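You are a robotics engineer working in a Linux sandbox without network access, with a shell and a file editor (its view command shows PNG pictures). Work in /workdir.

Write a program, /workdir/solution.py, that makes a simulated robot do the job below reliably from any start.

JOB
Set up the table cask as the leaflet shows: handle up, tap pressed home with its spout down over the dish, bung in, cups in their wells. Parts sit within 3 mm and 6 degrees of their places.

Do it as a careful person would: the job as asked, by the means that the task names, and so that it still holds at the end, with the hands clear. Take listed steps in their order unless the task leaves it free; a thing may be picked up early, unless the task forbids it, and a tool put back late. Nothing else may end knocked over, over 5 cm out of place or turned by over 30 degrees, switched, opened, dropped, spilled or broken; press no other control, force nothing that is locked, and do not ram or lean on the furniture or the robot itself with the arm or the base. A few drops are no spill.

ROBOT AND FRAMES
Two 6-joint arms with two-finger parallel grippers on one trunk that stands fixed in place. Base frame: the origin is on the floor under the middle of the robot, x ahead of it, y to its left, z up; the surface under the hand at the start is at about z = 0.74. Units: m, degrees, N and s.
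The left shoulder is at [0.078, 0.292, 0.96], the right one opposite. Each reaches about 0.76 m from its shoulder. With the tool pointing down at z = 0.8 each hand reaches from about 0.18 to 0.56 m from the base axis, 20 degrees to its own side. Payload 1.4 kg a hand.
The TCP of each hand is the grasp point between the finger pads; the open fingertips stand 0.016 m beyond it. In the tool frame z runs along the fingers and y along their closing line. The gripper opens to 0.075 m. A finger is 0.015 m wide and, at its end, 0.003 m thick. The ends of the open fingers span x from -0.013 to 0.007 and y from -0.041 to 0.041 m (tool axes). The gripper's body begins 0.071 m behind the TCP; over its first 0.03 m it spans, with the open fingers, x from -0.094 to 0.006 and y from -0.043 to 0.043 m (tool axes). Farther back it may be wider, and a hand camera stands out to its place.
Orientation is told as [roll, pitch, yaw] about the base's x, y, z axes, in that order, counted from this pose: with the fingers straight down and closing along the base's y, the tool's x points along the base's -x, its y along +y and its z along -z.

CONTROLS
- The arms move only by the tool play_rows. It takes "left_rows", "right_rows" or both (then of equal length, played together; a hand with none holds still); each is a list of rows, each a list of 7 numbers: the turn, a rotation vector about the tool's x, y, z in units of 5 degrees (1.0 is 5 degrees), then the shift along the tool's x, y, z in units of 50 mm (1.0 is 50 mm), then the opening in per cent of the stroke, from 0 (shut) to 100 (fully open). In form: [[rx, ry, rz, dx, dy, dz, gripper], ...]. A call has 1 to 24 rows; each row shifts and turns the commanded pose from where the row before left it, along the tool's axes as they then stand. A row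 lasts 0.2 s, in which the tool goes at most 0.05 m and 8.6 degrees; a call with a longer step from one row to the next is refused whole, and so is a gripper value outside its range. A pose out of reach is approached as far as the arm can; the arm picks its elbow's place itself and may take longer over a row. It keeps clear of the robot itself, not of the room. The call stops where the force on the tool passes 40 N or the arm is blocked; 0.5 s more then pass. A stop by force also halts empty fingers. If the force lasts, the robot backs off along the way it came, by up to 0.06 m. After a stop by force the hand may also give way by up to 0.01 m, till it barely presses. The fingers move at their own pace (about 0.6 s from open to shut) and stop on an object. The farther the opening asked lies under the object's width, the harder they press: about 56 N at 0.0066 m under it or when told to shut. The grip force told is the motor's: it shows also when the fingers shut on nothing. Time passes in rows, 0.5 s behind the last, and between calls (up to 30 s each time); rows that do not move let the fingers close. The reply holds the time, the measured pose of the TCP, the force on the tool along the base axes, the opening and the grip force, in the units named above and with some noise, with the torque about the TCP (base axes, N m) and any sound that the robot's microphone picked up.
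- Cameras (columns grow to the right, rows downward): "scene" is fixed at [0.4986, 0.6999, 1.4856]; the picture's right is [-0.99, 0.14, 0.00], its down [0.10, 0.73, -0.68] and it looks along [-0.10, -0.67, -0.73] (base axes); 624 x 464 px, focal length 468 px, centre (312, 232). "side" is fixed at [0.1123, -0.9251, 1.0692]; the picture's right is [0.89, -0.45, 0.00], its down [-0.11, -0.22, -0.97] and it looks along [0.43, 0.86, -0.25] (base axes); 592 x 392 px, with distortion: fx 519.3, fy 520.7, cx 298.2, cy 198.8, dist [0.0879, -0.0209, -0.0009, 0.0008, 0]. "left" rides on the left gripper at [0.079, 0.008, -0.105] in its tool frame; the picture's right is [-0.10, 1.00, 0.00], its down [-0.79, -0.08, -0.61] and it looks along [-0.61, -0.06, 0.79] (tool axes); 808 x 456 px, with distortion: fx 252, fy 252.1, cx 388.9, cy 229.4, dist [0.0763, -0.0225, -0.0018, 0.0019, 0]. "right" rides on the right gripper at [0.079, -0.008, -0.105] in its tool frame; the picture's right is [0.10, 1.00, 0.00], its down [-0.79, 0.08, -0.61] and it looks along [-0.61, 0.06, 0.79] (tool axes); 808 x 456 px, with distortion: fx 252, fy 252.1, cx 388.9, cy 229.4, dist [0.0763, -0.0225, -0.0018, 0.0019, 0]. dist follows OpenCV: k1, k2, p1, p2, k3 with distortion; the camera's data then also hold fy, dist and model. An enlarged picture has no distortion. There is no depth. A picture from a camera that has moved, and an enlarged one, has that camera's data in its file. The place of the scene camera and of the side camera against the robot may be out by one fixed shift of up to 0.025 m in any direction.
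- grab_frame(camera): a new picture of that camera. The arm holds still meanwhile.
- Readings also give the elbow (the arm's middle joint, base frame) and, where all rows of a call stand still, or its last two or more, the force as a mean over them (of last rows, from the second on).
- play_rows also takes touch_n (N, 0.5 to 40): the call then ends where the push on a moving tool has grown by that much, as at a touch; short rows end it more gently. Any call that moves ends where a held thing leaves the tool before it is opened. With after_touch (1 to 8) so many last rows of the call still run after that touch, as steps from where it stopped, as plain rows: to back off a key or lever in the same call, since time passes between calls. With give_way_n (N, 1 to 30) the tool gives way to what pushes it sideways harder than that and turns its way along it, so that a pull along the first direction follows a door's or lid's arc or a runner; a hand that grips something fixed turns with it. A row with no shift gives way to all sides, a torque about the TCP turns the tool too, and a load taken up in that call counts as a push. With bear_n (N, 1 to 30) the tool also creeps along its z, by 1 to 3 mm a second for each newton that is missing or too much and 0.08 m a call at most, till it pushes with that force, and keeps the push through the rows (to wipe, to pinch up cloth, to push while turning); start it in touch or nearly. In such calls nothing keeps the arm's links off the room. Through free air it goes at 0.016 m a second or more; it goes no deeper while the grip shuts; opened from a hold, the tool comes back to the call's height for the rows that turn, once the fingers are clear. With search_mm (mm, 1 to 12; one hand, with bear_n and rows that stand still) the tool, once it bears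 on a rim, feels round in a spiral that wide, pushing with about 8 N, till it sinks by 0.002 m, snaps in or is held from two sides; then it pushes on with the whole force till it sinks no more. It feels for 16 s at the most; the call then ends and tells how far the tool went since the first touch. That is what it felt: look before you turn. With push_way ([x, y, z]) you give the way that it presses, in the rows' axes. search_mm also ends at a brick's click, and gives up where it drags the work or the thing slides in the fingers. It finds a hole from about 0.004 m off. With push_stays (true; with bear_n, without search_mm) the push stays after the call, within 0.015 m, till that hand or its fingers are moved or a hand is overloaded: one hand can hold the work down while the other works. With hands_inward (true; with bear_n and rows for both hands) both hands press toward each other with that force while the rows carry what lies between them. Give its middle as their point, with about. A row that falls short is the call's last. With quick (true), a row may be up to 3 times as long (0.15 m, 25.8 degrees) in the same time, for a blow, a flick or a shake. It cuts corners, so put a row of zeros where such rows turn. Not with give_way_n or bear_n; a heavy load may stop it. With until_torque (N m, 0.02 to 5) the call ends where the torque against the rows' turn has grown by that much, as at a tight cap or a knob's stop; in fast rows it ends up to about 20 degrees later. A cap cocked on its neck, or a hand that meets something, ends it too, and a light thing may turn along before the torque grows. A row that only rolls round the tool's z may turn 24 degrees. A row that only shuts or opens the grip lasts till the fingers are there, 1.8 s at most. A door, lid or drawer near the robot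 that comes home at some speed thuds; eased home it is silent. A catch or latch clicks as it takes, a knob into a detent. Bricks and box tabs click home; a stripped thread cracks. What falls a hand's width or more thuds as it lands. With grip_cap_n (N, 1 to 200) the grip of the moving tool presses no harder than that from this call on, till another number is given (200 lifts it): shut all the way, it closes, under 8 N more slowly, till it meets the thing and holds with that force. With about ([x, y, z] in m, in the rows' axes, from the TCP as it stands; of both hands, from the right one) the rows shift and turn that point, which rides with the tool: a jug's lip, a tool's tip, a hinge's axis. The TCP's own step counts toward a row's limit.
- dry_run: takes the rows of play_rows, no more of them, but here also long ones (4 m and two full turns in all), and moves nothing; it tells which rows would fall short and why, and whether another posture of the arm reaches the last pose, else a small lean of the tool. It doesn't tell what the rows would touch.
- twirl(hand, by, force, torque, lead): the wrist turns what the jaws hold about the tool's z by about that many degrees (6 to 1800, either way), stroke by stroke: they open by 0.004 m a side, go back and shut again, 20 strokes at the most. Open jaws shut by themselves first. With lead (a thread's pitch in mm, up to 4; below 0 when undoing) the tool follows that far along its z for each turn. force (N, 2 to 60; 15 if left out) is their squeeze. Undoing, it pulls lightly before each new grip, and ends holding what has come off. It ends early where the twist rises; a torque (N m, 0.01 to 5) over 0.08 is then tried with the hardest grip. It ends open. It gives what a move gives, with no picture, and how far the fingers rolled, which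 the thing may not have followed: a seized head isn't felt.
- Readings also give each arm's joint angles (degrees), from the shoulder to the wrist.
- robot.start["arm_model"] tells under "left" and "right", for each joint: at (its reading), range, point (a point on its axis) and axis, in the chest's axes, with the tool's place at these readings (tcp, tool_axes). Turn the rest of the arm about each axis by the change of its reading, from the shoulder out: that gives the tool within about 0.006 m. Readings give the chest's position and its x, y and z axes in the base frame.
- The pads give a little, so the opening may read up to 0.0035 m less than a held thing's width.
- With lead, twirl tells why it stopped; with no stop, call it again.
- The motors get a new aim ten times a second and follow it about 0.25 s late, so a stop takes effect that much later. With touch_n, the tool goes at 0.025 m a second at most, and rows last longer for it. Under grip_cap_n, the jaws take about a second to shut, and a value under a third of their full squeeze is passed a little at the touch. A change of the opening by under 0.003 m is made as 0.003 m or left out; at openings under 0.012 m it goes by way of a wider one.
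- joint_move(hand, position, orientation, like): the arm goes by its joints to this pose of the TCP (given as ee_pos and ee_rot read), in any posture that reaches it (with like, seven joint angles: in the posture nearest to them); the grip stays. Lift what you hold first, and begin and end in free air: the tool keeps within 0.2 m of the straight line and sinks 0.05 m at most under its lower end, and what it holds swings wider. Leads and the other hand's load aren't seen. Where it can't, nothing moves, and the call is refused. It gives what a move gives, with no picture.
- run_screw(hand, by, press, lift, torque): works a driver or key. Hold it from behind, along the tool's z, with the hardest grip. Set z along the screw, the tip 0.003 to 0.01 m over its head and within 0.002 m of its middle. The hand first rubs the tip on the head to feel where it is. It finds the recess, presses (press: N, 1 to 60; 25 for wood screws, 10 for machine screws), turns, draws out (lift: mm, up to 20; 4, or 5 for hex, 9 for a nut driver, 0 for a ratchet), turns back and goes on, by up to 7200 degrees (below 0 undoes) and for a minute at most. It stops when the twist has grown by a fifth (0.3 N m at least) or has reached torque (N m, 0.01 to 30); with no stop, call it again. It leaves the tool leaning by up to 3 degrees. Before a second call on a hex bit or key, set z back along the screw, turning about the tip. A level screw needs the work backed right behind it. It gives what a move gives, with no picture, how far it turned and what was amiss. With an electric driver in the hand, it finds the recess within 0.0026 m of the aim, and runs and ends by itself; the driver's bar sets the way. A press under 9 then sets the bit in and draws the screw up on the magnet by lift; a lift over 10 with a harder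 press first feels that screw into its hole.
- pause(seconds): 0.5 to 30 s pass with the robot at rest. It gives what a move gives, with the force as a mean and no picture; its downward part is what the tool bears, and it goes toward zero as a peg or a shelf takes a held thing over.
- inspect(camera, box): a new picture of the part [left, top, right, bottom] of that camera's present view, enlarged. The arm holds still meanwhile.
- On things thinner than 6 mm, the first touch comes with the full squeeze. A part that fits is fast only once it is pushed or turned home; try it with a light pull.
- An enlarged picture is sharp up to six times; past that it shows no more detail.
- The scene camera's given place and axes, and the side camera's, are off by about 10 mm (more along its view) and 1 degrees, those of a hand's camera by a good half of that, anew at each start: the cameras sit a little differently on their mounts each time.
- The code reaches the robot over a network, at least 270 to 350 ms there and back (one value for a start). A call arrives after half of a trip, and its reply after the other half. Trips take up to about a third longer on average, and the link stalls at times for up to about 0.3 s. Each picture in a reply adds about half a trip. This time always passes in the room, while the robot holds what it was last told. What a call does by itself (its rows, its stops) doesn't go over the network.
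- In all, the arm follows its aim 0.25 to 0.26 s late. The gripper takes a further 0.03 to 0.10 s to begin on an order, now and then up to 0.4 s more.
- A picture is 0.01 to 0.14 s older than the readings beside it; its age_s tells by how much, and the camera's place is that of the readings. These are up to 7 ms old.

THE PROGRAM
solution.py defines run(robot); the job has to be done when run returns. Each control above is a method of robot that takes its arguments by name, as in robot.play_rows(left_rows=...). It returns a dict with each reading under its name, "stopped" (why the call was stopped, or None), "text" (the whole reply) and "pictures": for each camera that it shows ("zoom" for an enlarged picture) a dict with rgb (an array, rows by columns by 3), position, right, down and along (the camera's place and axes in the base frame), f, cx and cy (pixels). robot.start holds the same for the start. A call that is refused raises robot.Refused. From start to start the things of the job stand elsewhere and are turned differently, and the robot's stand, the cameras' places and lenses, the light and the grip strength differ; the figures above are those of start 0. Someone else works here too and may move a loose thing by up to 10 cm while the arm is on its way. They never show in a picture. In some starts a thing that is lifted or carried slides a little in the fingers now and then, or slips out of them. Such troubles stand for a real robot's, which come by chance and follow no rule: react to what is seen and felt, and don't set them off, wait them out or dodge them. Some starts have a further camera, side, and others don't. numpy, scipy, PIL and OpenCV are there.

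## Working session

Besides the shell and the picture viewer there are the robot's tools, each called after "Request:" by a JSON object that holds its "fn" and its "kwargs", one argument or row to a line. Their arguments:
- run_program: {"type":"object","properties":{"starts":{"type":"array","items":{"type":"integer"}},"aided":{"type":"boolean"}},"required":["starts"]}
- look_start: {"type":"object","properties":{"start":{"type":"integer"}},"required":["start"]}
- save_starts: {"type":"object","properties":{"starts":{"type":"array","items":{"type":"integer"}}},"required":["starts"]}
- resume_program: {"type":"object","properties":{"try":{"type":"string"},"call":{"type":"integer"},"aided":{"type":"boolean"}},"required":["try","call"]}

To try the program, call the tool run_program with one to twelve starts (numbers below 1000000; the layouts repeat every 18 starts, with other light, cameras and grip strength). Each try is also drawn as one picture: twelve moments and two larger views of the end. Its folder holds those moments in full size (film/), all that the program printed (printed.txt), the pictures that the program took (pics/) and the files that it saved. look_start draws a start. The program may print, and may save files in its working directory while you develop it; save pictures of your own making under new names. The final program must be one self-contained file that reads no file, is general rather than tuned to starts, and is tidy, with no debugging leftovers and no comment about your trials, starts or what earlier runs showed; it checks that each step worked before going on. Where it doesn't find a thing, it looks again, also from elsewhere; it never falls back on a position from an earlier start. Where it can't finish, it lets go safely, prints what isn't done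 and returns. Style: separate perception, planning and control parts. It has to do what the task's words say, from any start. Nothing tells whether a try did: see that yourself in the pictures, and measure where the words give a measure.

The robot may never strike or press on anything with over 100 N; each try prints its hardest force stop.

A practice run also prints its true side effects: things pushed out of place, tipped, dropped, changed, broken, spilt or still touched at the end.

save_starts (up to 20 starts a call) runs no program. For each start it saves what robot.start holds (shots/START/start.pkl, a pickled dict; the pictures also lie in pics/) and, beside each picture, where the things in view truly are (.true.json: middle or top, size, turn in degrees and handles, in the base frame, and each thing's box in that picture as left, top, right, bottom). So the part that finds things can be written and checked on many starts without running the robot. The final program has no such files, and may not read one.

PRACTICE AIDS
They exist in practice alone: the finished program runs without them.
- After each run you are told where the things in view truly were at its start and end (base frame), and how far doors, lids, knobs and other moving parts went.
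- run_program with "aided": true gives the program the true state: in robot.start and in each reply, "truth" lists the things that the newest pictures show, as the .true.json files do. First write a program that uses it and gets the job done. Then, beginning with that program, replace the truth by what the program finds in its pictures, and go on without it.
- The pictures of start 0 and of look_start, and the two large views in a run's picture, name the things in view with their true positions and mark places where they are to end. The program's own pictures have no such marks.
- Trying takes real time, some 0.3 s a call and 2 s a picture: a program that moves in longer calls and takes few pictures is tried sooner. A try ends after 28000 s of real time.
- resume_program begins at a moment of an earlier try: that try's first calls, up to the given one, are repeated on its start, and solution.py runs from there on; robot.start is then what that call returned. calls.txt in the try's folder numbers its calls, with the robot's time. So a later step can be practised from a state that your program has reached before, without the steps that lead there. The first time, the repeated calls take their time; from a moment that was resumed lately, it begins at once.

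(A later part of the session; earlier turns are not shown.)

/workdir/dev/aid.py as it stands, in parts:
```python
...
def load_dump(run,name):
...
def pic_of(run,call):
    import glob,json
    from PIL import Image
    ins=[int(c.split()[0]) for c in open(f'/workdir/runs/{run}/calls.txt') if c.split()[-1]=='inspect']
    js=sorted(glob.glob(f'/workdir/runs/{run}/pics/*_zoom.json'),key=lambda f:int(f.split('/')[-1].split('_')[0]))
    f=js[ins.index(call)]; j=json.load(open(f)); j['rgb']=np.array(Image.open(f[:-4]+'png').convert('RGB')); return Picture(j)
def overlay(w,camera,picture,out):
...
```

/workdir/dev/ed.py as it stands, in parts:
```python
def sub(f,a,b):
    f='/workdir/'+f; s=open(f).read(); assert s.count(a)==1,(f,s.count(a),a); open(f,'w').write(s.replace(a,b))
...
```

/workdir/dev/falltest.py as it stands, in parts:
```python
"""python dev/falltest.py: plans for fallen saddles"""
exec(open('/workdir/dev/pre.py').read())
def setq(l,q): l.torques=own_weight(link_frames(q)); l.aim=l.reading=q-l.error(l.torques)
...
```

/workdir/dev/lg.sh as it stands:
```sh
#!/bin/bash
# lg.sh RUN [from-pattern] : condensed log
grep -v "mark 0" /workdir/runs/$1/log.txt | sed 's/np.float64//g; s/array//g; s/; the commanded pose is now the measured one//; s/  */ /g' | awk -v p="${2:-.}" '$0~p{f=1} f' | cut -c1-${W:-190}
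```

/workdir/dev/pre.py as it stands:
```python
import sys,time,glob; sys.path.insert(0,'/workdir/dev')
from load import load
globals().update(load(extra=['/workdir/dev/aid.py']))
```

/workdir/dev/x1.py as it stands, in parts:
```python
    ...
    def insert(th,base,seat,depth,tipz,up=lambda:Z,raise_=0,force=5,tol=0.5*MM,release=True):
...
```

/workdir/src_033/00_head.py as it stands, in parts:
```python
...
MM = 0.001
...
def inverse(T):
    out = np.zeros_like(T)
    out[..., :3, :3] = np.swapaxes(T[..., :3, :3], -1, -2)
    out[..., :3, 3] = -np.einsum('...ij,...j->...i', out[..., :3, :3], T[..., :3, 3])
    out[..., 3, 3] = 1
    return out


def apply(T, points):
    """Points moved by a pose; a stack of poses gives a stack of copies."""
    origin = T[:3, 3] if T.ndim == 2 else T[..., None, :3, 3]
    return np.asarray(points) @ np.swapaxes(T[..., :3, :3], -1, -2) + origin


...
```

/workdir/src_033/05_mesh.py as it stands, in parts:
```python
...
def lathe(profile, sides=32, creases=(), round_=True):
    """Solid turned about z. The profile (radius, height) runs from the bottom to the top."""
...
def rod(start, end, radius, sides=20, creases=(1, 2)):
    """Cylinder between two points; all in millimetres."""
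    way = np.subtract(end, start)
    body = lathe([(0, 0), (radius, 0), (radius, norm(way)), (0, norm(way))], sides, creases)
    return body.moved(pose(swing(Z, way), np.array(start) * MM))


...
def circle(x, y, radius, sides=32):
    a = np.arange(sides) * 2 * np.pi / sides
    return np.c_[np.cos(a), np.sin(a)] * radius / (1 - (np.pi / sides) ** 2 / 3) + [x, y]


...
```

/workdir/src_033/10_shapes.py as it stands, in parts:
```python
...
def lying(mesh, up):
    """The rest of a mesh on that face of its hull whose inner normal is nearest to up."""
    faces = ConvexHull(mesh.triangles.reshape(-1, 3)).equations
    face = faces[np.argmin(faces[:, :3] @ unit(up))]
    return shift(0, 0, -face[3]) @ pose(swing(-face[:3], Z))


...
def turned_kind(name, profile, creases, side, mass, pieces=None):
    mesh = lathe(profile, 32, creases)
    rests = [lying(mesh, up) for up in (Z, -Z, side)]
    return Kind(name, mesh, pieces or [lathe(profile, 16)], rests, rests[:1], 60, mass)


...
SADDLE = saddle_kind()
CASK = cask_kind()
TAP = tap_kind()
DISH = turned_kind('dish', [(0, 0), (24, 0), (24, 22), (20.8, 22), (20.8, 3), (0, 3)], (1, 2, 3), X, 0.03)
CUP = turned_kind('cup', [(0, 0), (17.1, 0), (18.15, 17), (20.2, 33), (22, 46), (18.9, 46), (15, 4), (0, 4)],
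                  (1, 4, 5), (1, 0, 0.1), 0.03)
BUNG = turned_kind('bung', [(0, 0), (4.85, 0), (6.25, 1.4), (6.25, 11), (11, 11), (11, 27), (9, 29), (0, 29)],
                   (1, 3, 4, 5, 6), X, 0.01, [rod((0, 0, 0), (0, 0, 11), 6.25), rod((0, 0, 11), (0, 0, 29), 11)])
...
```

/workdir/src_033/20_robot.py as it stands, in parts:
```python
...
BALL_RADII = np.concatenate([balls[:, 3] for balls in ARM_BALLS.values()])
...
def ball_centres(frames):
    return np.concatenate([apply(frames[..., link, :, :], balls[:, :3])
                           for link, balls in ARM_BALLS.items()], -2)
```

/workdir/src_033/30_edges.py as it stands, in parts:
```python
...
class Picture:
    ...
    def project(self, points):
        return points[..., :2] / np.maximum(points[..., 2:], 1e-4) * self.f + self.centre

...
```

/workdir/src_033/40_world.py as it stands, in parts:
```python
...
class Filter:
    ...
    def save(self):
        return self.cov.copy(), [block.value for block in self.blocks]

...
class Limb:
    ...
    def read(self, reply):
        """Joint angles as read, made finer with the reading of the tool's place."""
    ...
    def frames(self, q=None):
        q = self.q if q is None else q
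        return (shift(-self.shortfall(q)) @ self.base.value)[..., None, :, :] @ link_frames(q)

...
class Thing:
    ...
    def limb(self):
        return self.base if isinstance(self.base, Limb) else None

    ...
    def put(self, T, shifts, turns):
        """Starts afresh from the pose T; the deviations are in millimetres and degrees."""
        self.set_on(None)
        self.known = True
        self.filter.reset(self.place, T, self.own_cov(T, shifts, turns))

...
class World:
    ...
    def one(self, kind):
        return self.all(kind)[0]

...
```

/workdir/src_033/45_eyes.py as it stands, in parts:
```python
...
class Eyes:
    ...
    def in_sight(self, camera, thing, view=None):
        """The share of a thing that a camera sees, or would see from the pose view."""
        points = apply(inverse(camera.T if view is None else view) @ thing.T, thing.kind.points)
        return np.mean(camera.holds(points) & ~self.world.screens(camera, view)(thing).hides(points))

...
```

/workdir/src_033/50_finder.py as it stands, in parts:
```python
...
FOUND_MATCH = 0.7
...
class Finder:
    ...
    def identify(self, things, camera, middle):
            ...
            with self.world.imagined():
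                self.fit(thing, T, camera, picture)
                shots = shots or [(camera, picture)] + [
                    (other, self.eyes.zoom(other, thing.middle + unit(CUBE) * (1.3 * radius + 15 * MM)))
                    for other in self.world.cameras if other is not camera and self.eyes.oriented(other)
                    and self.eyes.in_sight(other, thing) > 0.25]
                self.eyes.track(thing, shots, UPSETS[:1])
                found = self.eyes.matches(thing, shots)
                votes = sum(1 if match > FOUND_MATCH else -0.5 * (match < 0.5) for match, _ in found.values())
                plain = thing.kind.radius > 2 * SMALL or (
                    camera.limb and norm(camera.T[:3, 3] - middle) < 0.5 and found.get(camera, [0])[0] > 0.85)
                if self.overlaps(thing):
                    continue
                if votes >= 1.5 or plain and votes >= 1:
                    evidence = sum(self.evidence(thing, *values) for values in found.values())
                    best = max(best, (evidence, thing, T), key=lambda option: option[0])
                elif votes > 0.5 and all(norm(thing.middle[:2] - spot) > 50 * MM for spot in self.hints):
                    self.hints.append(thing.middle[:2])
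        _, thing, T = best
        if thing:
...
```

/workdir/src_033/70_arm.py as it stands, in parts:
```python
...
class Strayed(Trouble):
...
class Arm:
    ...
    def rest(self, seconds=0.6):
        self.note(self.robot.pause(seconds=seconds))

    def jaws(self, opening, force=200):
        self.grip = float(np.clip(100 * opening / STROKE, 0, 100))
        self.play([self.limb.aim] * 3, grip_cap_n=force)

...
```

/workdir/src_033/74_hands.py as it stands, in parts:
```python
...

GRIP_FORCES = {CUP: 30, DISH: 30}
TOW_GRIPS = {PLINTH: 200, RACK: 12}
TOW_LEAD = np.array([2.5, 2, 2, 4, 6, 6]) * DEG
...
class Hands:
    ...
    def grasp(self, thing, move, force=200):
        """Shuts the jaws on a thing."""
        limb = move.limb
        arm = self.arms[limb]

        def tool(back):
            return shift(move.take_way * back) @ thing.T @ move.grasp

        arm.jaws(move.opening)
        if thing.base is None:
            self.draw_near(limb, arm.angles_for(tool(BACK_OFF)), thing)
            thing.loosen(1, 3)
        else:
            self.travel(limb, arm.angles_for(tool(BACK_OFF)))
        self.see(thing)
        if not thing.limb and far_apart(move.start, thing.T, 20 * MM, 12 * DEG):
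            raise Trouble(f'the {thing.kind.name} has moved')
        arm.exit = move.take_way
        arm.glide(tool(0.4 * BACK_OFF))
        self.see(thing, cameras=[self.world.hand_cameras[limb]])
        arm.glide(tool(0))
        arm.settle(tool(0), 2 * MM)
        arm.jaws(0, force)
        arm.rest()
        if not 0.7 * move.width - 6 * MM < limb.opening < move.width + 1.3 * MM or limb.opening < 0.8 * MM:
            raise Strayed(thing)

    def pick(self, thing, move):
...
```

```bash
cd /workdir; cat dev/aid.py | cut -c1-220; cat src/10_shapes.py | sed -n '1,141p'
```

```text
NAMES={'cask plinth':PLINTH,'cask saddle':SADDLE,'table cask':CASK,'wooden bung':BUNG,'drip dish':DISH,'tasting cup':CUP,'brass tap':TAP,'tap block':BLOCK,'saddle rack':RACK}
np.set_printoptions(precision=3,suppress=True,linewidth=170)
def truth_poses(t):
    k=NAMES[t['name']]; c=np.array(t['centre']); T=shift(c[0],c[1],TABLE_Z)@spin(Z,t['yaw']*DEG)
    if k is SADDLE: return [shift(0,0,0.017)@T]
    if k is CASK: return [T@shift(0,-0.019,0)]
    if k is BUNG and t['tilt']>135: return [T@BUNG.rests[1]]
    if k is BUNG and t['tilt']>45 or k is TAP:
        return [shift(c[0],c[1],TABLE_Z)@spin(Z,a*DEG)@shift(-apply(r,k.middle)*[1,1,0])@r for a in range(0,360,15) for r in (k.rests[:2] if k is TAP else k.rests[2:])]
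    return [T]
LEAF={0:(.814,-.176,0),1:(.807,.056,-2),2:(0.799,-0.075,0),3:(.801,-.045,4),4:(.81,.12,0),5:(.804,-.151,3),6:(.805,.262,-1),7:(.80,.093,-3),8:(.809,-.04,0),9:(.805,.109,-3),10:(.812,.105,-1),11:(.796,.133,-1),12:(.766,.2
def aid_world(world,truth,choose=None,n=None):
    used=set()
    for t in truth:
        if t['name'] not in NAMES: continue
        k=NAMES[t['name']]; thing=[x for x in world.all(k) if x not in used][0]; used.add(thing)
        G=truth_poses(t); thing.put(G[0] if len(G)==1 else choose(thing,G,t),(1,1,0.3),(0.2,0.2,1))
    if not world.one(RACK).known:
        a,b=[s.T for s in world.all(SADDLE)]; T=a.copy(); T[:3,3]=(a[:3,3]+b[:3,3])/2; T[2,3]=TABLE_Z; world.one(RACK).put(T,(1,1,.3),(.2,.2,1))
    for s in world.all(SADDLE): s.set_on(world.one(RACK))
    x,y,a=LEAF[n or 0]; world.one(LEAFLET).put(shift(x,y,TABLE_Z)@spin(Z,a*DEG)@shift(-0.095,0,0),5,1)
def load_start(n):
    import pickle,json,glob
    st=pickle.load(open(f'/workdir/shots/{n}/start.pkl','rb')); truth={}
    for f in glob.glob(f'/workdir/shots/{n}/pics/*.true.json'):
        for t in json.load(open(f))['things']: truth[(t['name'],tuple(t['centre']))]=t
    return st,list(truth.values())
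_aid=aid_world
def aid_world(world,truth,choose=None,n=None):
    _aid(world,truth,choose,n); t=world.one(TAP)
    if t.known: t.put(shift(0,0,TABLE_Z+9*MM-t.T[2,3])@t.T,1,1)

def load_dump(run,name):
    import pickle,re
    n=int(re.search(r'start(\d+)',run).group(1)); st=pickle.load(open(f'/workdir/shots/{n%18}/start.pkl','rb')); d=pickle.load(open(f'/workdir/runs/{run}/{name}.pkl','rb'))
    if 'start' in d: st={**d['start'],'pictures':{k:{**p,'rgb':np.zeros(p['rgb'],np.uint8)} for k,p in d['start']['pictures'].items()}}
    st=dict(st); pics=dict(st['pictures'])
    side=len(d['f'][1])>27
    if side: pics['side']=pics.get('side',pics['scene'])
    else: pics.pop('side',None)
    st['pictures']=pics; w=World(st); w.filter.restore(d['f'])
    for t,(b,k) in zip(w.things,d['things']):
        t.known=k; t.base=None if b is None else (w.limbs if b[0]=='L' else w.things)[b[1]]
        if t.limb: t.limb.held=t
    for t,v in zip(w.things,d.get('sockets',[(None,False)]*14)): t.socket,t.tumbled=v
    for l,v in zip(w.limbs,d['limbs']): l.aim,l.reading,l.torques,l.opening=v
    return w,d

def pic_of(run,call):
    import glob,json
    from PIL import Image
    ins=[int(c.split()[0]) for c in open(f'/workdir/runs/{run}/calls.txt') if c.split()[-1]=='inspect']
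    js=sorted(glob.glob(f'/workdir/runs/{run}/pics/*_zoom.json'),key=lambda f:int(f.split('/')[-1].split('_')[0]))
    f=js[ins.index(call)]; j=json.load(open(f)); j['rgb']=np.array(Image.open(f[:-4]+'png').convert('RGB')); return Picture(j)
def overlay(w,camera,picture,out):
    from PIL import Image
    im=np.ascontiguousarray(picture.rgb.copy()); scr=w.screens(camera); C=inverse(camera.T)
    for th in w.known():
        o=Outline(th.kind.mesh,C@th.T,picture,scr(th),300)
        if len(o)==0: continue
        off,st=edge_peaks(picture,o,3); good=(st*np.exp(-0.5*off**2)).max(1)>0.15
        for u,g in zip(o.pixels,good): cv2.circle(im,tuple(np.round(u*16).astype(int)),12,(0,255,0) if g else (255,0,255),-1,cv2.LINE_AA,4)
    Image.fromarray(im).save(out)
def near_what(w,l,q=None,limit=12):
    q=l.q if q is None else q; fr=l.frames(q); out=[]
    for th in w.known():
        if th.goes_with(l): continue
        g=body_gap(th.kind.solids,th.T)
        for link,balls in ARM_BALLS.items():
            if link>1:
                c=apply(inverse(th.T)@fr[link],balls[:,:3]); dd=np.min([s.distance(c) for s in th.kind.solids],0)-balls[:,3]
                if dd.min()<limit*MM: out.append((th.kind.name,link,round(dd.min()/MM,1),(balls[dd.argmin()]/MM).round().tolist()))
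        x=min(g(fr[6][None]@shift(s*l.opening/2*Y),p)[0] for s,p in FINGER_POINTS.items())
        if x<limit*MM: out.append((th.kind.name,'finger',round(x/MM,1)))
    for link,balls in ARM_BALLS.items():
        dd=apply(fr[link],balls[:,:3])[:,2]-balls[:,3]-TABLE_Z
        if dd.min()<limit*MM: out.append(('table',link,round(dd.min()/MM,1),(balls[dd.argmin()]/MM).round().tolist()))
        if link>1:
            dd=np.min([s.distance(apply(fr[link],balls[:,:3])) for s in TRUNK.solids],0)-balls[:,3]
            if dd.min()<limit*MM: out.append(('trunk',link,round(dd.min()/MM,1),(balls[dd.argmin()]/MM).round().tolist()))
    return out


# ======================================================================================
# The kit: shapes of its parts (in millimetres) and where the leaflet puts them
# ======================================================================================

class Kind:
    """What all things of one kind have in common.

    pieces are meshes whose hulls make up the solid. rests are the poses in which the thing can
    lie on a level face at height zero, and stands those in which it may be put down. copies is how
    many turns about its z leave it the same.
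    """

    def __init__(self, name, mesh, pieces=None, rests=(np.eye(4),), stands=None, copies=1, mass=0.0):
        self.name, self.mesh, self.mass = name, mesh, mass
        self.rests, self.stands = rests, stands or rests
        self.solids = [Solid(piece.triangles) for piece in pieces or [mesh]]
        self.round = copies > 2
        self.same = spin(Z, np.arange(copies) * 2 * np.pi / copies)
        corners = mesh.triangles.reshape(-1, 3)
        self.middle = (corners.min(0) + corners.max(0)) / 2
        self.radius = norm(corners - self.middle).max()
        self.points = surface_points(mesh, np.clip(self.radius / 4, 6 * MM, 18 * MM))


def lying(mesh, up):
    """The rest of a mesh on that face of its hull whose inner normal is nearest to up."""
    faces = ConvexHull(mesh.triangles.reshape(-1, 3)).equations
    face = faces[np.argmin(faces[:, :3] @ unit(up))]
    return shift(0, 0, -face[3]) @ pose(swing(-face[:3], Z))


PLINTH_TOP = 24
WELL_DEPTH = 11
CUP_WELLS = [(98, 50), (-98, 50), (98, -40), (-98, -40)]
DISH_WELL = (0, -73)
SLOTS = [(0, 77), (0, -7)]
RACK_TOP = 17
RACK_SLOTS = [(0, 30), (0, -30)]
BLOCK_TOP = 20
BLOCK_HOLES = [(-30, 0, 5.8), (30, 0, 6.7)]


def plinth_kind():
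    body = box((-130, -110, 0), (130, 110, PLINTH_TOP))
    rims = [circle(*well, 18.85) for well in CUP_WELLS] + [circle(*DISH_WELL, 24.9)]
    rims += [rectangle(*slot, 70.3, 12.4) for slot in SLOTS]
    return Kind('plinth', sum((mark(rim, PLINTH_TOP) for rim in rims), body))


def block_kind():
    body = box((-60, -30, 0), (60, 30, BLOCK_TOP))
    return Kind('tap block', sum((mark(circle(*hole), BLOCK_TOP) for hole in BLOCK_HOLES), body))


def saddle_kind():
    """The origin is in the middle of the shoulders; the tenon points down."""
    def both_sides(half):
        return half + [(-x, z) for x, z in half[::-1]]

    horn = [(44, 29.8), (54, 73.7), (44, 73.7), (14, 43.8)]
    foot = [(50, 0), (50, 11.7), (44, 29.8)]
    mesh = plate(both_sides([(35, -10), (35, 0)] + foot + horn[1:]), -5.8, 5.8, hub=(0, 5))
    pieces = [both_sides(foot + horn[-1:]), horn, both_sides(horn)[4:], both_sides([(35, -10), (35, 0)])]
    return Kind('saddle', mesh, [plate(piece, -6, 6) for piece in pieces],
                [lying(mesh, Y), lying(mesh, Z)], [lying(mesh, Z)], copies=2, mass=0.04)


def cask_kind():
    """The origin is in the middle of the blind head; z points to the tap, y to the handle."""
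    low = [(43.9, 0), (44.7, 1.75), (46.9, 14), (49.9, 32), (51.7, 50), (52.4, 58)]
    staves = low + [(51.85, 70)] + [(r, 140 - z) for r, z in low[::-1]]
    body = lathe([(0, 2), (38, 2), (38, 0)] + staves + [(38, 140), (38, 138), (0, 138)], 20,
                 (2, 4, 5, 7, 8, 10, 11, 13, 14, 16), round_=False)
    tap_boss = rod((0, -20, 137), (0, -20, 152), 12, 24, (2,)) + mark(circle(0, -20, 5.8, 20), 152)
    bung_boss = rod((0, 0, 40), (0, 0, 63), 12, 24, (2,)) + mark(circle(0, 0, 6.4, 20), 63)
    handle = [rod((0, 82, 70), (0, 82, 114), 7.8)]
    handle += [rod((0, 40, z), (0, 77, z), 2.75, 12, ()) for z in (62, 122)]
    handle += [rod((0, 77, z), (0, 82, end), 2.75, 8, ()).blank() for z, end in ((62, 70), (122, 114))]
    pieces = [body, tap_boss, bung_boss.moved(shift(0, 0, 32 * MM) @ spin(X, -90 * DEG))] + handle
    mesh = sum(pieces[1:], body)
    rests, stands = ([np.eye(4), *shift(0, 0, 51.75 * MM) @ spin(X, 90 * DEG) @ spin(Z, np.array(rolls) * DEG)]
                     for rolls in ((9, -63, 63, -117, 117), range(-63, 64, 18)))
    return Kind('cask', mesh, pieces, rests, stands, mass=0.3)


def tap_kind():
    """The origin is at the shoulder; z points to the front, y to the key."""
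    key = plate([(11.8, 27), (11.8, 29), (10.6, 30.1), (-10.6, 30.1), (-11.8, 29), (-11.8, 27),
                 (-10.6, 25.8), (10.6, 25.8)], 14.3, 22.7)
    key.crease[:] = False
    barrel = lathe([(0, -11), (3.95, -11), (5.46, -9.5), (5.46, 0), (8.95, 0), (8.95, 38), (7, 40), (0, 40)],
                   24, (1, 3, 4, 6))
    rest = [rod((0, 0, 28), (0, -24, 28), 4, 16), rod((0, 0, 28), (0, 15.3, 28), 3.5, 16), key]
    mesh = sum(rest, barrel)
    pieces = [rod((0, 0, -11), (0, 0, 0), 5.5, 12), rod((0, 0, 0), (0, 0, 40), 9, 12)] + rest
    sides = [shift(0, 0, 9 * MM) @ pose(swing((x, 0.2, 0), Z)) for x in (0.98, -0.98)]
    return Kind('tap', mesh, pieces, sides + [lying(mesh, -Z)], sides, mass=0.06)


def turned_kind(name, profile, creases, side, mass, pieces=None):
    mesh = lathe(profile, 32, creases)
    rests = [lying(mesh, up) for up in (Z, -Z, side)]
    return Kind(name, mesh, pieces or [lathe(profile, 16)], rests, rests[:1], 60, mass)


def leaflet_kind():
    """The origin is in the middle of the sheet's foot; the sheet leans back towards x."""
    sheet = box((0, -210, 0), (2, 210, 303)).moved(shift(0, 0, 2 * MM) @ spin(Y, 29.3 * DEG))
    return Kind('leaflet', sheet + box((0, -210, 0), (191, 210, 2)))


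PLINTH = plinth_kind()
RACK = Kind('saddle rack', box((-60, -55, 0), (60, 55, RACK_TOP)), copies=2)
BLOCK = block_kind()
LEAFLET = leaflet_kind()
SADDLE = saddle_kind()
CASK = cask_kind()
TAP = tap_kind()
DISH = turned_kind('dish', [(0, 0), (24, 0), (24, 22), (20.8, 22), (20.8, 3), (0, 3)], (1, 2, 3), X, 0.03)
CUP = turned_kind('cup', [(0, 0), (17.1, 0), (18.15, 17), (20.2, 33), (22, 46), (18.9, 46), (15, 4), (0, 4)],
                  (1, 4, 5), (1, 0, 0.1), 0.03)
BUNG = turned_kind('bung', [(0, 0), (4.85, 0), (6.25, 1.4), (6.25, 11), (11, 11), (11, 27), (9, 29), (0, 29)],
                   (1, 3, 4, 5, 6), X, 0.01, [rod((0, 0, 0), (0, 0, 11), 6.25), rod((0, 0, 11), (0, 0, 29), 11)])


FLAT_TOPS = {PLINTH: PLINTH_TOP * MM, RACK: RACK_TOP * MM, BLOCK: BLOCK_TOP * MM}


def at(*millimetres):
    return shift(np.array(millimetres) * MM)


RACK_SEATS = [at(*slot, RACK_TOP) for slot in RACK_SLOTS]
SADDLE_SEATS = [at(*slot, PLINTH_TOP) for slot in SLOTS]
DISH_SEAT = at(*DISH_WELL, PLINTH_TOP - WELL_DEPTH)
CUP_SEATS = [at(*well, PLINTH_TOP - WELL_DEPTH) for well in CUP_WELLS]
CASK_SEAT = at(0, 105, PLINTH_TOP + 100) @ spin(X, 90 * DEG)
TAP_SEAT = at(0, -20, 152)
BUNG_SEAT = at(0, 52, 32) @ spin(X, -90 * DEG)
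```

```bash
cd /workdir; W=170 dev/lg.sh 033_start56 "FILL cask" | head -32; echo ......; W=170 dev/lg.sh 033_start44 "FILL tap" | head -36; echo ......; W=170 dev/lg.sh 033_start57 "FILL cask" | head -50
```

```text
 226 431 FILL cask [ 0.578 -0.003 0.864]
 226 431 plan ('right', 'T', (21.6), 24, ([ 5., -11., 152.]), ([-0.5, -0.8, -0.3])) 24s
 248 486 track cask main 0.97 ['scene', 'side', 'right'] [-1. -1.4 0.2 0.1 0.4 -6.9]
 248 486 picked 21.9 [ 1.2 -1.5 -2.5 -6.8 0.1 -2.1]
 248 486 plan ('right', 'T', (9.8), 24, ([ 5., -8., 152.]), ([-0.4, -0.9, -0.3])) 2s
 253 500 track cask main 0.95 ['scene', 'side', 'right'] [ 2.3 1.3 -5.5 0.8 0. 0.3]
 254 505 STOPPED play_rows row 9 (right hand): the arm was blocked
 255 506 TROUBLE stopped in row 9 (right hand): the arm was blocked @ ['put_down', 'follow', 'play']
 265 513 FILL cask [ 0.578 -0.003 0.864]
 265 513 plan ('right', 'T', (9.7), 24, ([ 5., -8., 152.]), ([-0.4, -0.9, -0.3])) 11s
 277 542 put down cask table [-0.7 -2. 1.1 -0.3 -0.1 -0.2]
 277 542 plan ('left', '', (4.0), 16, ([ 0., 80., 87.]), ([-0. , -0.3, -1. ])) 2s
 300 600 TRUTH table cask [0.278 0.245 0.85 ] off [ -4. -16. -5.]
 302 600 track cask main 0.96 ['scene', 'side', 'left'] [ 11.4 15.9 -15. 10.8 -0.5 9. ]
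 302 600 picked 15.6 [-1.3 0.1 0.7 -3.3 10.8 8.6]
 302 600 plan ('left', '', (1.9), 18, ([-0., 81., 86.]), ([-0.1, -0.5, -0.9])) 1s
 305 613 TRUTH table cask [0.498 0.003 0.904] off [ 5. -1. 2.]
 307 613 track cask main 0.94 ['scene', 'side', 'left'] [ 2.5 3. -1.9 0.5 -0.1 0.3]
 319 659 line_up J2 8 rocks 0.73 seen 1.27
 323 666 line_up J2 1 rocks 0.74 seen 0.65
 329 677 pushed [-0.2 -0.3 1.3 -0.2 -0.1 -0.2] 
 341 684 => 1.2 mm 0.2 deg [-0.2 -0.3 1.2 -0.2 -0.1 -0.1]
 341 684 FILL tap [ 0.424 -0.004 0.844]
 341 684 plan ('left', 'AAA', (48.0), 4, ([16., 27., 28.]), ([-0.7, -0.7, -0. ])) 31s
 359 755 picked 3.9 [-6.3 0.1 0.1 -0.2 -1.6 -0. ]
 359 755 plan ('left', 'AAA', (47.3), 6, ([20., 22., 28.]), ([-0.7, -0.7, -0. ])) 18s
 364 774 put down tap air [ 0.5 3.1 2.4 0.7 -0.5 -0.3]
 364 774 plan ('right', 'AA', (39.2), 18, ([ 0., -4., 42.]), ([-0. , 0.3, -1. ])) 2s
 384 815 picked 16.5 [-0.5 -0.2 1.2 -1.2 -0.8 4.3]
 384 815 plan ('right', 'AA', (34.7), 19, ([-0., -4., 41.]), ([ 0. , 0.3, -1. ])) 2s
 389 828 put down tap air [-5.6 -1.8 -0.3 -0.2 0.8 -0.3]
 389 828 plan ('left', 'A', (26.6), 18, ([-9., -2., 14.]), ([ 0.9, 0.2, -0.3])) 2s
......
 329 705 FILL tap [ 0.433 -0.055 0.844]
 329 705 plan ('left', 'AA', (53.3), 10, ([15., 28., 32.]), ([-0.5, -0.8, -0.4])) 30s
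 348 774 track tap main 0 ['scene', 'side', 'left'] [0. 0. 0. 0. 0. 0.]
 351 774 track tap main 0 ['scene', 'side', 'left'] [0. 0. 0. 0. 0. 0.]
 351 774 TROUBLE the tap is not where it was @ ['bring', 'pick', 'see']
 352 774 TRUTH brass tap [0.674 0.025 0.799] off [7. 8. 7.]
 354 774 track tap main 0 ['scene', 'side', 'left'] [0. 0. 0. 0. 0. 0.]
 357 774 find_in_hand True [ 11.5 7.4 -8.9 17.3 -12.2 3.9]
 357 774 FILL tap [ 0.433 -0.055 0.844]
 357 774 plan ('left', 'TA', (36.1), 6, ([13., 30., 30.]), ([-0.6, -0.8, -0.1])) 24s
 362 820 TRUTH brass tap [ 0.292 -0.116 0.78 ] off [ 2. 0. -5.]
 370 834 put down tap table [-0.1 0.4 0.1 0.5 0.2 -0.4]
 370 834 plan ('left', 'A', (29.9), 18, ([ 9., 2., 12.]), ([-1. , -0.2, -0.2])) 3s
 384 858 picked 16.6 [ 0.3 0. 0.2 -0.4 -0.6 0.3]
 384 858 plan ('left', 'A', (23.7), 19, ([ 9., 2., 12.]), ([-1. , -0.2, -0.2])) 2s
 389 869 put down tap air [ 0.5 1.4 -1.2 -0.1 -1. 0.2]
 389 869 plan ('right', '', (15.6), 18, ([ 0., -2., 42.]), ([ 0. , -0.3, -1. ])) 2s
 412 927 picked 16.9 [-0.6 0.2 2.5 -0.3 0.2 0.6]
 412 927 plan ('right', '', (12.5), 19, ([-0., -2., 40.]), ([-0. , -0.3, -1. ])) 2s
 445 1014 line_up J1 2 rocks 0.27 seen 0.35
 447 1020 helper left most 17 [ 0. -1. -0.2] pusher 54
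 451 1025 pushed [ 0.2 0.7 3.3 -0.5 -0.3 -0.3] cask [-0.5 -1.2 1.3 -0.6 0.2 0.1] sad [0.2, 0.0]
 455 1032 pushed [ 0. 0.4 1.5 -0.2 -0.1 -0.4] cask [-0.6 -1.1 1.3 -0.6 0.2 0.2] sad [0.4, 0.0]
 459 1040 pushed [-0. 0.4 1.4 -0.2 0. 0.3] cask [-0.7 -1.2 1.2 -0.6 0.3 0.1] sad [0.5, 0.1]
 463 1047 pushed [-0.2 0.3 1.4 -0.2 -0.1 0. ] cask [-0.7 -1.1 0.6 -0.6 0.4 0.2] sad [0.7, 0.1]
 467 1055 pushed [ 0. 0.3 1.3 -0.3 0.1 0.1] cask [-0.6 -0.9 0.2 -0.5 0.4 0.2] sad [0.9, 0.1]
 471 1062 pushed [ 0. 0.3 1.4 -0.5 -0. -0.1] cask [-0.8 -0.6 -1.3 -0.2 0.5 0.1] sad [2.6, 2.6]
 475 1070 pushed [-0.1 0.3 1.4 -0.9 -0.1 -0.2] cask [-1. 0.2 -4.3 0.3 0.7 0. ] sad [4.9, 3.8]
 479 1078 pushed [-0.3 0.2 1.4 -0.9 0. -0.5] cask [-1.3 0.8 -8.7 0.9 0.9 0.1] sad [8.4, 9.7]
 480 1087 SOUND heard: snap
 483 1087 pushed [-0.1 0. -0. 0.3 0.2 -0.3] cask [ -1.2 1.6 -11. 1.4 0.8 0.1] sad [0.9, 10.4]
 483 1087 tap True at 31 N drift 11
 500 1101 => 0.2 mm 0.6 deg [-0. -0. 0.2 0.4 -0. -0.4]
 500 1101 FILL saddle [ 0.558 -0.053 0.764]
 505 1121 track saddle main 0.94 ['side', 'right'] [-0.3 0.8 0.7 -8.3 -0.1 -0.1]
 505 1121 plan ('right', '', (3.4), 16, ([-0., 81., 87.]), ([ 0. , -0.5, -0.9])) 1s
......
 218 478 FILL cask [ 0.647 -0.016 0.864]
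 218 478 plan ('right', 'T', (20.6), 16, ([ 1., 78., 95.]), ([-0.1, 0.3, -1. ])) 4s
 238 522 track cask main 0.97 ['scene', 'side', 'right'] [ 3.5 2.3 -1.7 1.7 0.4 2.3]
 238 522 picked 15.4 [0.1 0.9 1.5 0.7 2. 2.1]
 238 522 plan ('right', 'T', (14.4), 17, ([ 0., 78., 93.]), ([-0.1, 0.3, -1. ])) 1s
 252 560 TRUTH table cask [ 0.523 -0.38 0.816] off [ 5. -12. -14.]
 254 560 track cask main 0.69 ['scene', 'side', 'right'] [ -1. 7.5 -12.5 -3.6 -1.9 -1.5]
 254 560 put down cask table [-8.7 33.1 0.6 0.2 0.2 -2.3]
 254 560 plan ('right', 'T', (17.5), 16, ([-0., 78., 85.]), ([-0. , 0.3, -1. ])) 22s
 256 578 TRUTH table cask [ 0.523 -0.38 0.816] off [-4. -2. -1.]
 276 622 picked 15.4 [-1.6 0.3 -0.5 0. 1.2 0.2]
 276 622 plan ('right', 'T', (15.1), 17, ([-0., 79., 86.]), ([ 0. , 0.3, -1. ])) 2s
 285 652 lag right [ 1.2 -1.6 -1.7 -2.4 -3.9 1.4] path [[-27, 27, 139, -68, -74, -6], [-8, 25, 106, 21, -34, -46], [-5, 30, 98, 29, -26, -46], [-1, 36, 90, 37, -19, -45]]
 292 663 track cask main 0.96 ['scene', 'side', 'right'] [-8.8 4.4 -7.4 -2.1 2.6 -5.1]
 292 663 put down cask table [ 3.8 22.6 0. 0.1 -0. -4.6]
 292 663 plan ('right', '', (8.5), 16, ([-0., 78., 85.]), ([-0. , 0.2, -1. ])) 4s
 314 713 track cask main 0.94 ['scene', 'side', 'right'] [ 0. 5.3 -4.9 3.5 -0.1 -0.3]
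 314 713 picked 15.5 [-0.4 0.3 -0.4 0. 3.4 -0.2]
 314 713 plan ('right', '', (2.4), 18, ([-0., 79., 86.]), ([ 0. , 0.1, -1. ])) 1s
 333 781 line_up J2 10 rocks 0.68 seen 1.08
 339 792 pushed [-0.5 -0.4 0.3 -0.4 0.2 -0. ] 
 349 800 => 0.3 mm 0.2 deg [-0.5 -0. 0.2 -0. 0.2 -0.1]
 349 800 FILL tap [ 0.506 -0.067 0.844]
 349 800 plan ('left', 'T', (43.1), 4, ([19., 21., 28.]), ([-1. , -0.2, -0. ])) 14s
 365 853 picked 4.1 [ 0.5 0.1 0.3 0.1 -0.3 -0. ]
 365 853 plan ('left', 'T', (39.6), 6, ([19., 21., 28.]), ([-1. , -0.2, 0. ])) 1s
 377 876 put down tap table [-0.4 0.6 -0. -0.2 0.1 -0.8]
 377 876 plan ('right', '', (35.1), 47, ([ 8., 1., 36.]), ([-0.7, -0.1, -0.7])) 5s
 398 933 picked 46.9 [-2.6 1. -2.2 2.5 -0.8 2. ]
 398 933 plan ('right', '', (19.0), 49, ([11., 2., 36.]), ([-0.7, -0.2, -0.7])) 1s
 439 1047 line_up J3 10 rocks 2.03 seen 3.14
 450 1080 line_up J3 5 rocks 0.46 seen 1.22
 463 1131 line_up J3 9 rocks 0.34 seen 1.67
 468 1140 line_up J3 1 rocks 0.50 seen 0.42
 470 1146 helper left most 18 [ 0.1 -1. -0.1] pusher 34
 474 1152 pushed [-0.1 0.2 2.5 -0.7 2.1 1.3] cask [-2.2 -0.3 0.3 -0.5 2.4 -1.1] sad [-0.5, -0.0]
 478 1159 pushed [ 0.1 0.4 1.6 -0.5 0.1 0.4] cask [-2.9 -0.1 -0.1 -0.5 3. -1.1] sad [-0.4, -0.0]
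 482 1167 pushed [-0.4 0.2 1.6 -0.5 0. 0. ] cask [-3.1 0.1 -0.5 -0.4 3.2 -1. ] sad [-0.3, -0.0]
 486 1175 pushed [-0.5 -0.1 1.6 -0.5 0.1 0.1] cask [-4. 0.7 -0.7 -0.2 3.5 -1. ] sad [-0.1, -0.0]
 490 1182 pushed [-0.5 0.1 1.7 -0.6 -0. 0.4] cask [-3.7 0.6 -0.9 -0.1 3.4 -1.2] sad [-0.1, -0.0]
 494 1190 pushed [-0.4 0.1 1.6 -0.7 -0. 0.6] cask [-4.2 1.1 -1.4 0.3 3.6 -1.1] sad [0.1, -0.0]
 498 1198 pushed [-0.3 0. 1.8 -1.2 -0.3 0.7] cask [-5. 2.1 -4. 0.9 4.1 -1.2] sad [3.3, -0.0]
 502 1206 pushed [ 0.1 0.4 1.7 -2.1 2.4 0.9] cask [-6.1 2.9 -7.7 1.7 4.9 -1. ] sad [5.6, -0.0]
 503 1214 SOUND heard: snap
 506 1214 pushed [0.3 0. 0.1 0.2 0.3 0.7] cask [-7.9 4.1 -9.5 2.2 5.9 -0.7] sad [6.0, -0.0]
 506 1214 tap True at 31 N drift 9
 512 1228 TRUTH brass tap [ 0.496 -0.071 0.84 ] off [-11. 7. -1.]
 515 1228 track cask main 0.93 ['scene', 'side', 'left', 'right'] [ 7.2 -1.8 3.8 -0.3 -5.9 0.7]
 521 1228 => 0.3 mm 0.4 deg [-0.1 -0.1 0.3 0.2 0. 0.4]
 521 1228 FILL saddle [ 0.623 -0.026 0.764]
```

```bash
cd /workdir; python - <<'EOF'
import sys; sys.path.insert(0,'dev')
from ed import sub
sub('src/74_hands.py','''        arm.jaws(0, force)
        arm.rest()
        if not 0.7 * move.width - 6 * MM < limb.opening < move.width + 1.3 * MM or limb.opening < 0.8 * MM:
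            raise Strayed(thing)
''','''        light = thing.base is None and 0 < thing.kind.mass < CASK.mass
        for squeeze, play in [(FEELING_GRIP, 3.5 * MM)] * light + [(force, 1.3 * MM)]:
            arm.jaws(0, squeeze)
            arm.rest()
            if not max(0.7 * move.width - 6 * MM, 0.8 * MM) < limb.opening < move.width + play:
                raise Strayed(thing)
''')
sub('src/74_hands.py','''        """Shuts the jaws on a thing."""''','''        """Shuts the jaws on a thing; on a light one softly at first, so that a miss doesn't send it flying."""''')
sub('src/74_hands.py','''GRIP_FORCES = {CUP: 30, DISH: 30}
''','''FEELING_GRIP = 6
GRIP_FORCES = {CUP: 30, DISH: 30}
''')
sub('src/50_finder.py','''                votes = sum(1 if match > FOUND_MATCH else -0.5 * (match < 0.5) for match, _ in found.values())
''','''                votes = sum(1 if match > FOUND_MATCH else
                            -0.5 * (match < 0.5 and self.eyes.in_sight(other, thing) > 0.7)
                            for other, (match, _) in found.items())
''')
sub('src/10_shapes.py','''def turned_kind(name, profile, creases, side, mass, pieces=None):
    mesh = lathe(profile, 32, creases)
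    rests = [lying(mesh, up) for up in (Z, -Z, side)]
''','''def turned_kind(name, profile, creases, sides, mass, pieces=None):
    mesh = lathe(profile, 32, creases)
    rests = [lying(mesh, up) for up in (Z, -Z, *sides)]
''')
sub('src/10_shapes.py','(1, 2, 3), X, 0.03)','(1, 2, 3), [X], 0.03)')
sub('src/10_shapes.py','(1, 4, 5), (1, 0, 0.1), 0.03)','(1, 4, 5), [(1, 0, 0.1)], 0.03)')
sub('src/10_shapes.py','''                   (1, 3, 4, 5, 6), X, 0.01, [rod((0, 0, 0), (0, 0, 11), 6.25), rod((0, 0, 11), (0, 0, 29), 11)])''','''                   (1, 3, 4, 5, 6), [X, X - Z], 0.01,
                   [rod((0, 0, 0), (0, 0, 11), 6.25), rod((0, 0, 11), (0, 0, 29), 11)])''')
EOF
cat > /tmp/t.py <<'EOF'
exec(open('/workdir/dev/pre.py').read())
w,d=load_dump('033_start40','w0609')
b=w.one(BUNG); print(b.middle, b.T[2,:3])
class R: pass
e=Eyes(R(),w)
for c in w.cameras: print(c.name, e.in_sight(c,b))
r=w.limbs[1]
for T in BUNG.rests: print(T[2])
w2,d=load_dump('033_start40','w0483t')
b2=w2.one(BUNG); b2.put(b.T,1,1); e=Eyes(R(),w2)
for c in w2.cameras: print(c.name, e.in_sight(c,b2))
print([k.radius for k in (TAP,CUP,DISH,BUNG,SADDLE)])
EOF
OMP_NUM_THREADS=1 python /tmp/t.py
```

```text
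[0.742 0.522 0.752] [ 0.885 -0.465 -0.006]
scene 0.20588235294117646
side 0.8676470588235294
left 1.0
right 0.0
[0. 0. 1. 0.]
[ 0.     0.    -1.     0.029]
[0.995 0.098 0.    0.011]
[ 0.704  0.069 -0.707  0.027]
scene 0.20588235294117646
side 0.8529411764705882
left 1.0
right 0.0
[np.float64(0.03001570422295636), np.float64(0.03187671572228905), np.float64(0.026471097719967245), np.float64(0.01708136371646217), np.float64(0.06856429464378672)]
```

```bash
cd /workdir; python - <<'EOF'
import sys; sys.path.insert(0,'dev')
from ed import sub
sub('src/50_finder.py','''                votes = sum(1 if match > FOUND_MATCH else
                            -0.5 * (match < 0.5 and self.eyes.in_sight(other, thing) > 0.7)
                            for other, (match, _) in found.items())
''','''                votes = sum(1 if match > FOUND_MATCH else -0.5 * (match < 0.5) for match, _ in found.values())
''')
EOF
cat > /tmp/t.py <<'EOF'
exec(open('/workdir/dev/pre.py').read())
w,d=load_dump('033_start40','w0609')
b=w.one(BUNG); T=b.T
w2,d=load_dump('033_start40','w0483t')
b2=w2.one(BUNG); b2.put(T,1,1)
side=[c for c in w2.cameras if c.name=='side'][0]
overlay(w2,side,pic_of('033_start40',498),'/workdir/pics/a.png')
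from PIL import Image
im=np.array(Image.open('/workdir/pics/a.png')); p=pic_of('033_start40',498); C=inverse(side.T)
for l in w2.limbs:
    for c,r in zip(apply(C,ball_centres(l.frames())),BALL_RADII):
        if c[2]>0.05:
            u=p.project(c[None])[0]; cv2.circle(im,(int(u[0]),int(u[1])),int(r*p.f/c[2]),(255,0,0),1)
Image.fromarray(im).resize((im.shape[1]*2,im.shape[0]*2)).save('/workdir/pics/a.png')
EOF
OMP_NUM_THREADS=1 python /tmp/t.py; sed -n '1,60p' src/20_robot.py | grep -n "BALL" -B1 -A8 | head -60; grep -n "BALL" src/*.py | head -20
```

```text
src/20_robot.py:101:ARM_BALLS = {
src/20_robot.py:111:ARM_BALLS = {link: np.array(balls) * MM for link, balls in ARM_BALLS.items()}
src/20_robot.py:112:BALL_RADII = np.concatenate([balls[:, 3] for balls in ARM_BALLS.values()])
src/20_robot.py:113:BALL_LINKS = np.array([link for link, balls in ARM_BALLS.items() for _ in balls])
src/20_robot.py:121:                           for link, balls in ARM_BALLS.items()], -2)
src/40_world.py:409:                balls.append(np.c_[ball_centres(frames), BALL_RADII][BALL_LINKS < (3 if own else 7)])
src/50_finder.py:54:                           for centre, radius in zip(ball_centres(limb.frames()), BALL_RADII)]
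src/60_space.py:36:    body = ARM_BALLS[6]
src/60_space.py:75:        reach = (norm(points) + radii).max() + BALL_RADII + FAR
src/60_space.py:80:            apart = cdist(centres, points) - radii - BALL_RADII[j] - ARM_ROOM
src/60_space.py:95:            balls = ARM_BALLS[link]
src/60_space.py:98:        hand, upper = BALL_LINKS == 6, BALL_LINKS < 3
src/60_space.py:100:        gaps.append(4 * (apart - BALL_RADII[hand, None] - BALL_RADII[upper]).min((1, 2)))
src/60_space.py:110:    radii = np.r_[BALL_RADII, FINGERTIP] + 6 * MM
src/64_plan.py:99:        room = (norm(balls - apply(cask.T @ TAP_SEAT, [0, 0.03, 0.12])) - BALL_RADII).min(1)
```

View /workdir/pics/a.png

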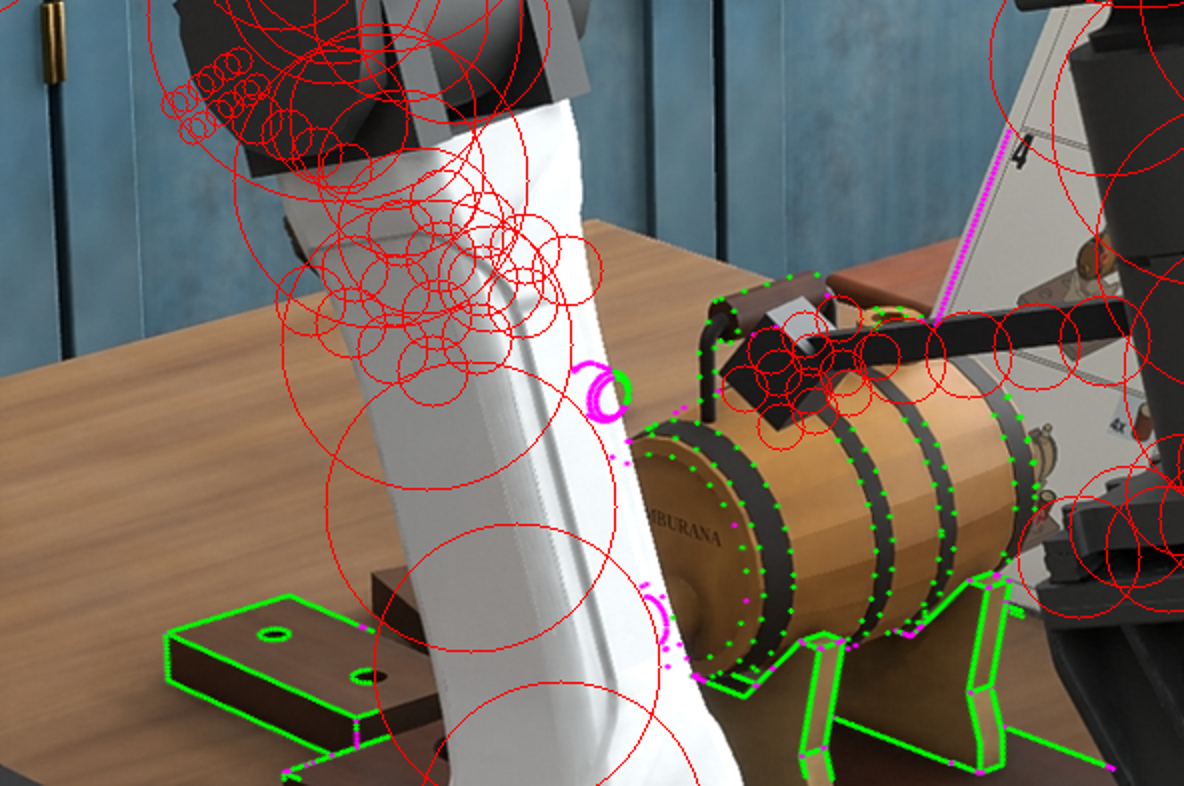

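```bash
cd /workdir; sed -n '95,121p' src/20_robot.py; cat src/60_space.py | sed -n '1,125p'
```

```text
    return {side: np.array(points) * [MM, side * MM, MM] for side in (1, -1)}


FINGER_POINTS = finger_points()

# Balls (x, y, z, radius) that cover the arm, for each of its frames.
ARM_BALLS = {
    1: [(0, 0, z, 48 if z in (0, 264) else 38) for z in range(0, 265, 44)],
    2: [(-35, 0, 20, 42)] + [(-60, 0, z, 36) for z in range(45, 246, 40)],
    3: [(0, 0, 0, 44), (-57, 0, 74, 40), (-30, 0, 45, 36), (25, 0, 55, 28)],
    4: [(0, 0, 0, 38), (0, 0, 30, 35)],
    6: [(-44, 0, -105, 35), (-88, 0, -100, 22)]
       + [(x, 0, -118, 11) for x in (0, 20, 40, 60)]
       + [(x, y, z, 6) for x, z in ((98.5, -118.5), (90.3, -108), (79, -116.5), (87.3, -127.3)) for y in (-15, 0, 15)]
       + [(x, y, -75, 15) for x in (-84, -58, -30, -4) for y in (-37, -13, 13, 37)],
}
ARM_BALLS = {link: np.array(balls) * MM for link, balls in ARM_BALLS.items()}
BALL_RADII = np.concatenate([balls[:, 3] for balls in ARM_BALLS.values()])
BALL_LINKS = np.array([link for link, balls in ARM_BALLS.items() for _ in balls])
SLAB = box((-90, -450, 790), (170, 450, 856))
TRUNK = Kind('trunk', SLAB, [box((-90, -460, 780), (180, 460, 866)), rod((0, 0, 800), (0, 0, 1700), 45, 12)]
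             + [rod((60, y, 800), (60, y, 890), 55, 12) for y in (-300, 300)])


def ball_centres(frames):
    return np.concatenate([apply(frames[..., link, :, :], balls[:, :3])
                           for link, balls in ARM_BALLS.items()], -2)


# ======================================================================================
# Planning: free space and routes through it
# ======================================================================================

FAR = 35 * MM
ARM_ROOM = 4 * MM
TRAVEL_ROOM = 30 * MM
TABLE_GRAZE = 2 * MM
BATCH = 600


def solid_gap(solids, poses, points, radii=0):
    """Least distance, up to FAR, of some solids from points or balls given in each of the poses."""
    gaps = np.full(len(poses), FAR)
    radii = np.broadcast_to(radii, len(points))
    middle = points.mean(0)
    centres = poses[:, :3, :3] @ middle + poses[:, :3, 3]
    reach = (norm(points - middle) + radii).max() + FAR
    for solid in solids:
        within = np.flatnonzero(solid.box_distance(centres) < reach)
        for first in range(0, len(within), BATCH):
            near = within[first:first + BATCH]
            moved = apply(poses[near].astype(np.float32), points.astype(np.float32))
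            distance = solid.box_distance(moved) - radii
            close = distance < np.minimum(gaps[near], FAR)[:, None]
            distance[close] = solid.distance(moved[close]) - np.broadcast_to(radii, close.shape)[close]
            gaps[near] = np.minimum(gaps[near], distance.min(1))
    return gaps


def hand_gap(gap, tools, openings):
    """Least distance of the fingers and the hand's body from what the function gap measures."""
    jaw = np.multiply.outer(openings, Y / 2)
    body = ARM_BALLS[6]
    return np.min([gap(tools, body[:, :3], body[:, 3] + ARM_ROOM)]
                  + [gap(tools @ shift(side * jaw), points) for side, points in FINGER_POINTS.items()], 0)


def body_gap(solids, T):
    """The function that measures distances from some solids at the pose T."""
    return lambda poses, *balls: solid_gap(solids, inverse(T) @ poses, *balls)


@functools.cache
def finger_solids(*openings):
    """Solids that cover the fingers at all of these openings, given in millimetres."""
    return [Solid([np.split(finger_mesh(opening * MM, part).triangles, 2)[side] for opening in openings])
            for part in (FINGER[1:4], FINGER[3:]) for side in (0, 1)]


class Space:
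    """What one arm may run into: the table, the things, the trunk, itself and the other arm.

    other_q and jaws, if given, stand for the other arm's joint angles and for its openings.
    """

    def __init__(self, world, limb, without=(), other_q=None, jaws=None):
        self.limb = limb
        other = world.other(limb)
        frames = other.frames(other_q)
        jaws = np.round(np.array(jaws or [other.opening]) / MM)
        self.gaps = [body_gap(finger_solids(*jaws), frames[6]), body_gap(TRUNK.solids, np.eye(4))]
        self.gaps += [body_gap(thing.kind.solids, thing.T) for thing in world.known()
                      if not any(map(thing.goes_with, (limb, *without)))]
        self.other = ball_centres(frames)

    def solid_gap(self, poses, points, radii=0):
        return np.min([gap(poses, points, radii) for gap in self.gaps], 0)

    def gap(self, poses, points, radii=0):
        heights = poses[:, 2, :3] @ points.T + poses[:, 2, 3:] - radii
        gaps = np.minimum(heights.min(1) - TABLE_Z + TABLE_GRAZE, self.solid_gap(poses, points, radii))
        reach = (norm(points) + radii).max() + BALL_RADII + FAR
        near = norm(poses[:, None, :3, 3] - self.other) < reach
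        for j in np.flatnonzero(near.any(0)):
            k = near[:, j]
            centres = np.einsum('nij,ni->nj', poses[k, :3, :3], self.other[j] - poses[k, :3, 3])
            apart = cdist(centres, points) - radii - BALL_RADII[j] - ARM_ROOM
            gaps[k] = np.minimum(gaps[k], apart.min(1))
        return gaps

    def clearance(self, q, openings, load=None):
        """Least distance of the arm from anything, for a stack of joint angles.

        load are the points, in the tool's frame, of what the hand carries.
        """
        if len(q) > BATCH:
            halves = zip(np.array_split(q, 2), np.array_split(np.broadcast_to(openings, len(q)), 2))
            return np.concatenate([self.clearance(*half, load) for half in halves])
        frames = self.limb.frames(q)
        gaps = [hand_gap(self.gap, frames[:, 6], openings)]
        for link in (2, 3, 4):
            balls = ARM_BALLS[link]
            gaps.append(self.gap(frames[:, link], balls[:, :3], balls[:, 3] + ARM_ROOM))
        centres = ball_centres(frames)
        hand, upper = BALL_LINKS == 6, BALL_LINKS < 3
        apart = norm(centres[:, hand, None] - centres[:, None, upper])
        gaps.append(4 * (apart - BALL_RADII[hand, None] - BALL_RADII[upper]).min((1, 2)))
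        if load is not None:
            gaps.append(self.gap(frames[:, 6], load))
        return np.min(gaps, 0)


def within_reach(limb, q, thing, distance):
    """For a stack of joint angles, whether the hand could meet a thing shifted level by up to distance."""
    frames = limb.frames(q)
    centres = np.concatenate([ball_centres(frames), frames[:, 6:, :3, 3]], 1)
    radii = np.r_[BALL_RADII, FINGERTIP] + 6 * MM
    low = centres[..., 2] - radii < apply(thing.T, thing.kind.points)[:, 2].max()
    return (low & (norm((centres - thing.middle)[..., :2]) - radii < thing.kind.radius + distance)).any(1)


JOINT_REACH = np.array([0.5, 0.5, 0.4, 0.25, 0.2, 0.14])


def joint_distance(a, b):
    """About how far the hand's farthest point goes between two sets of joint angles."""
    return norm((a - b) * JOINT_REACH)


def route(space, start, goal, opening, load, rng, steady=False):
    """Joint angles that lead from start to goal well clear of everything, or None.
```

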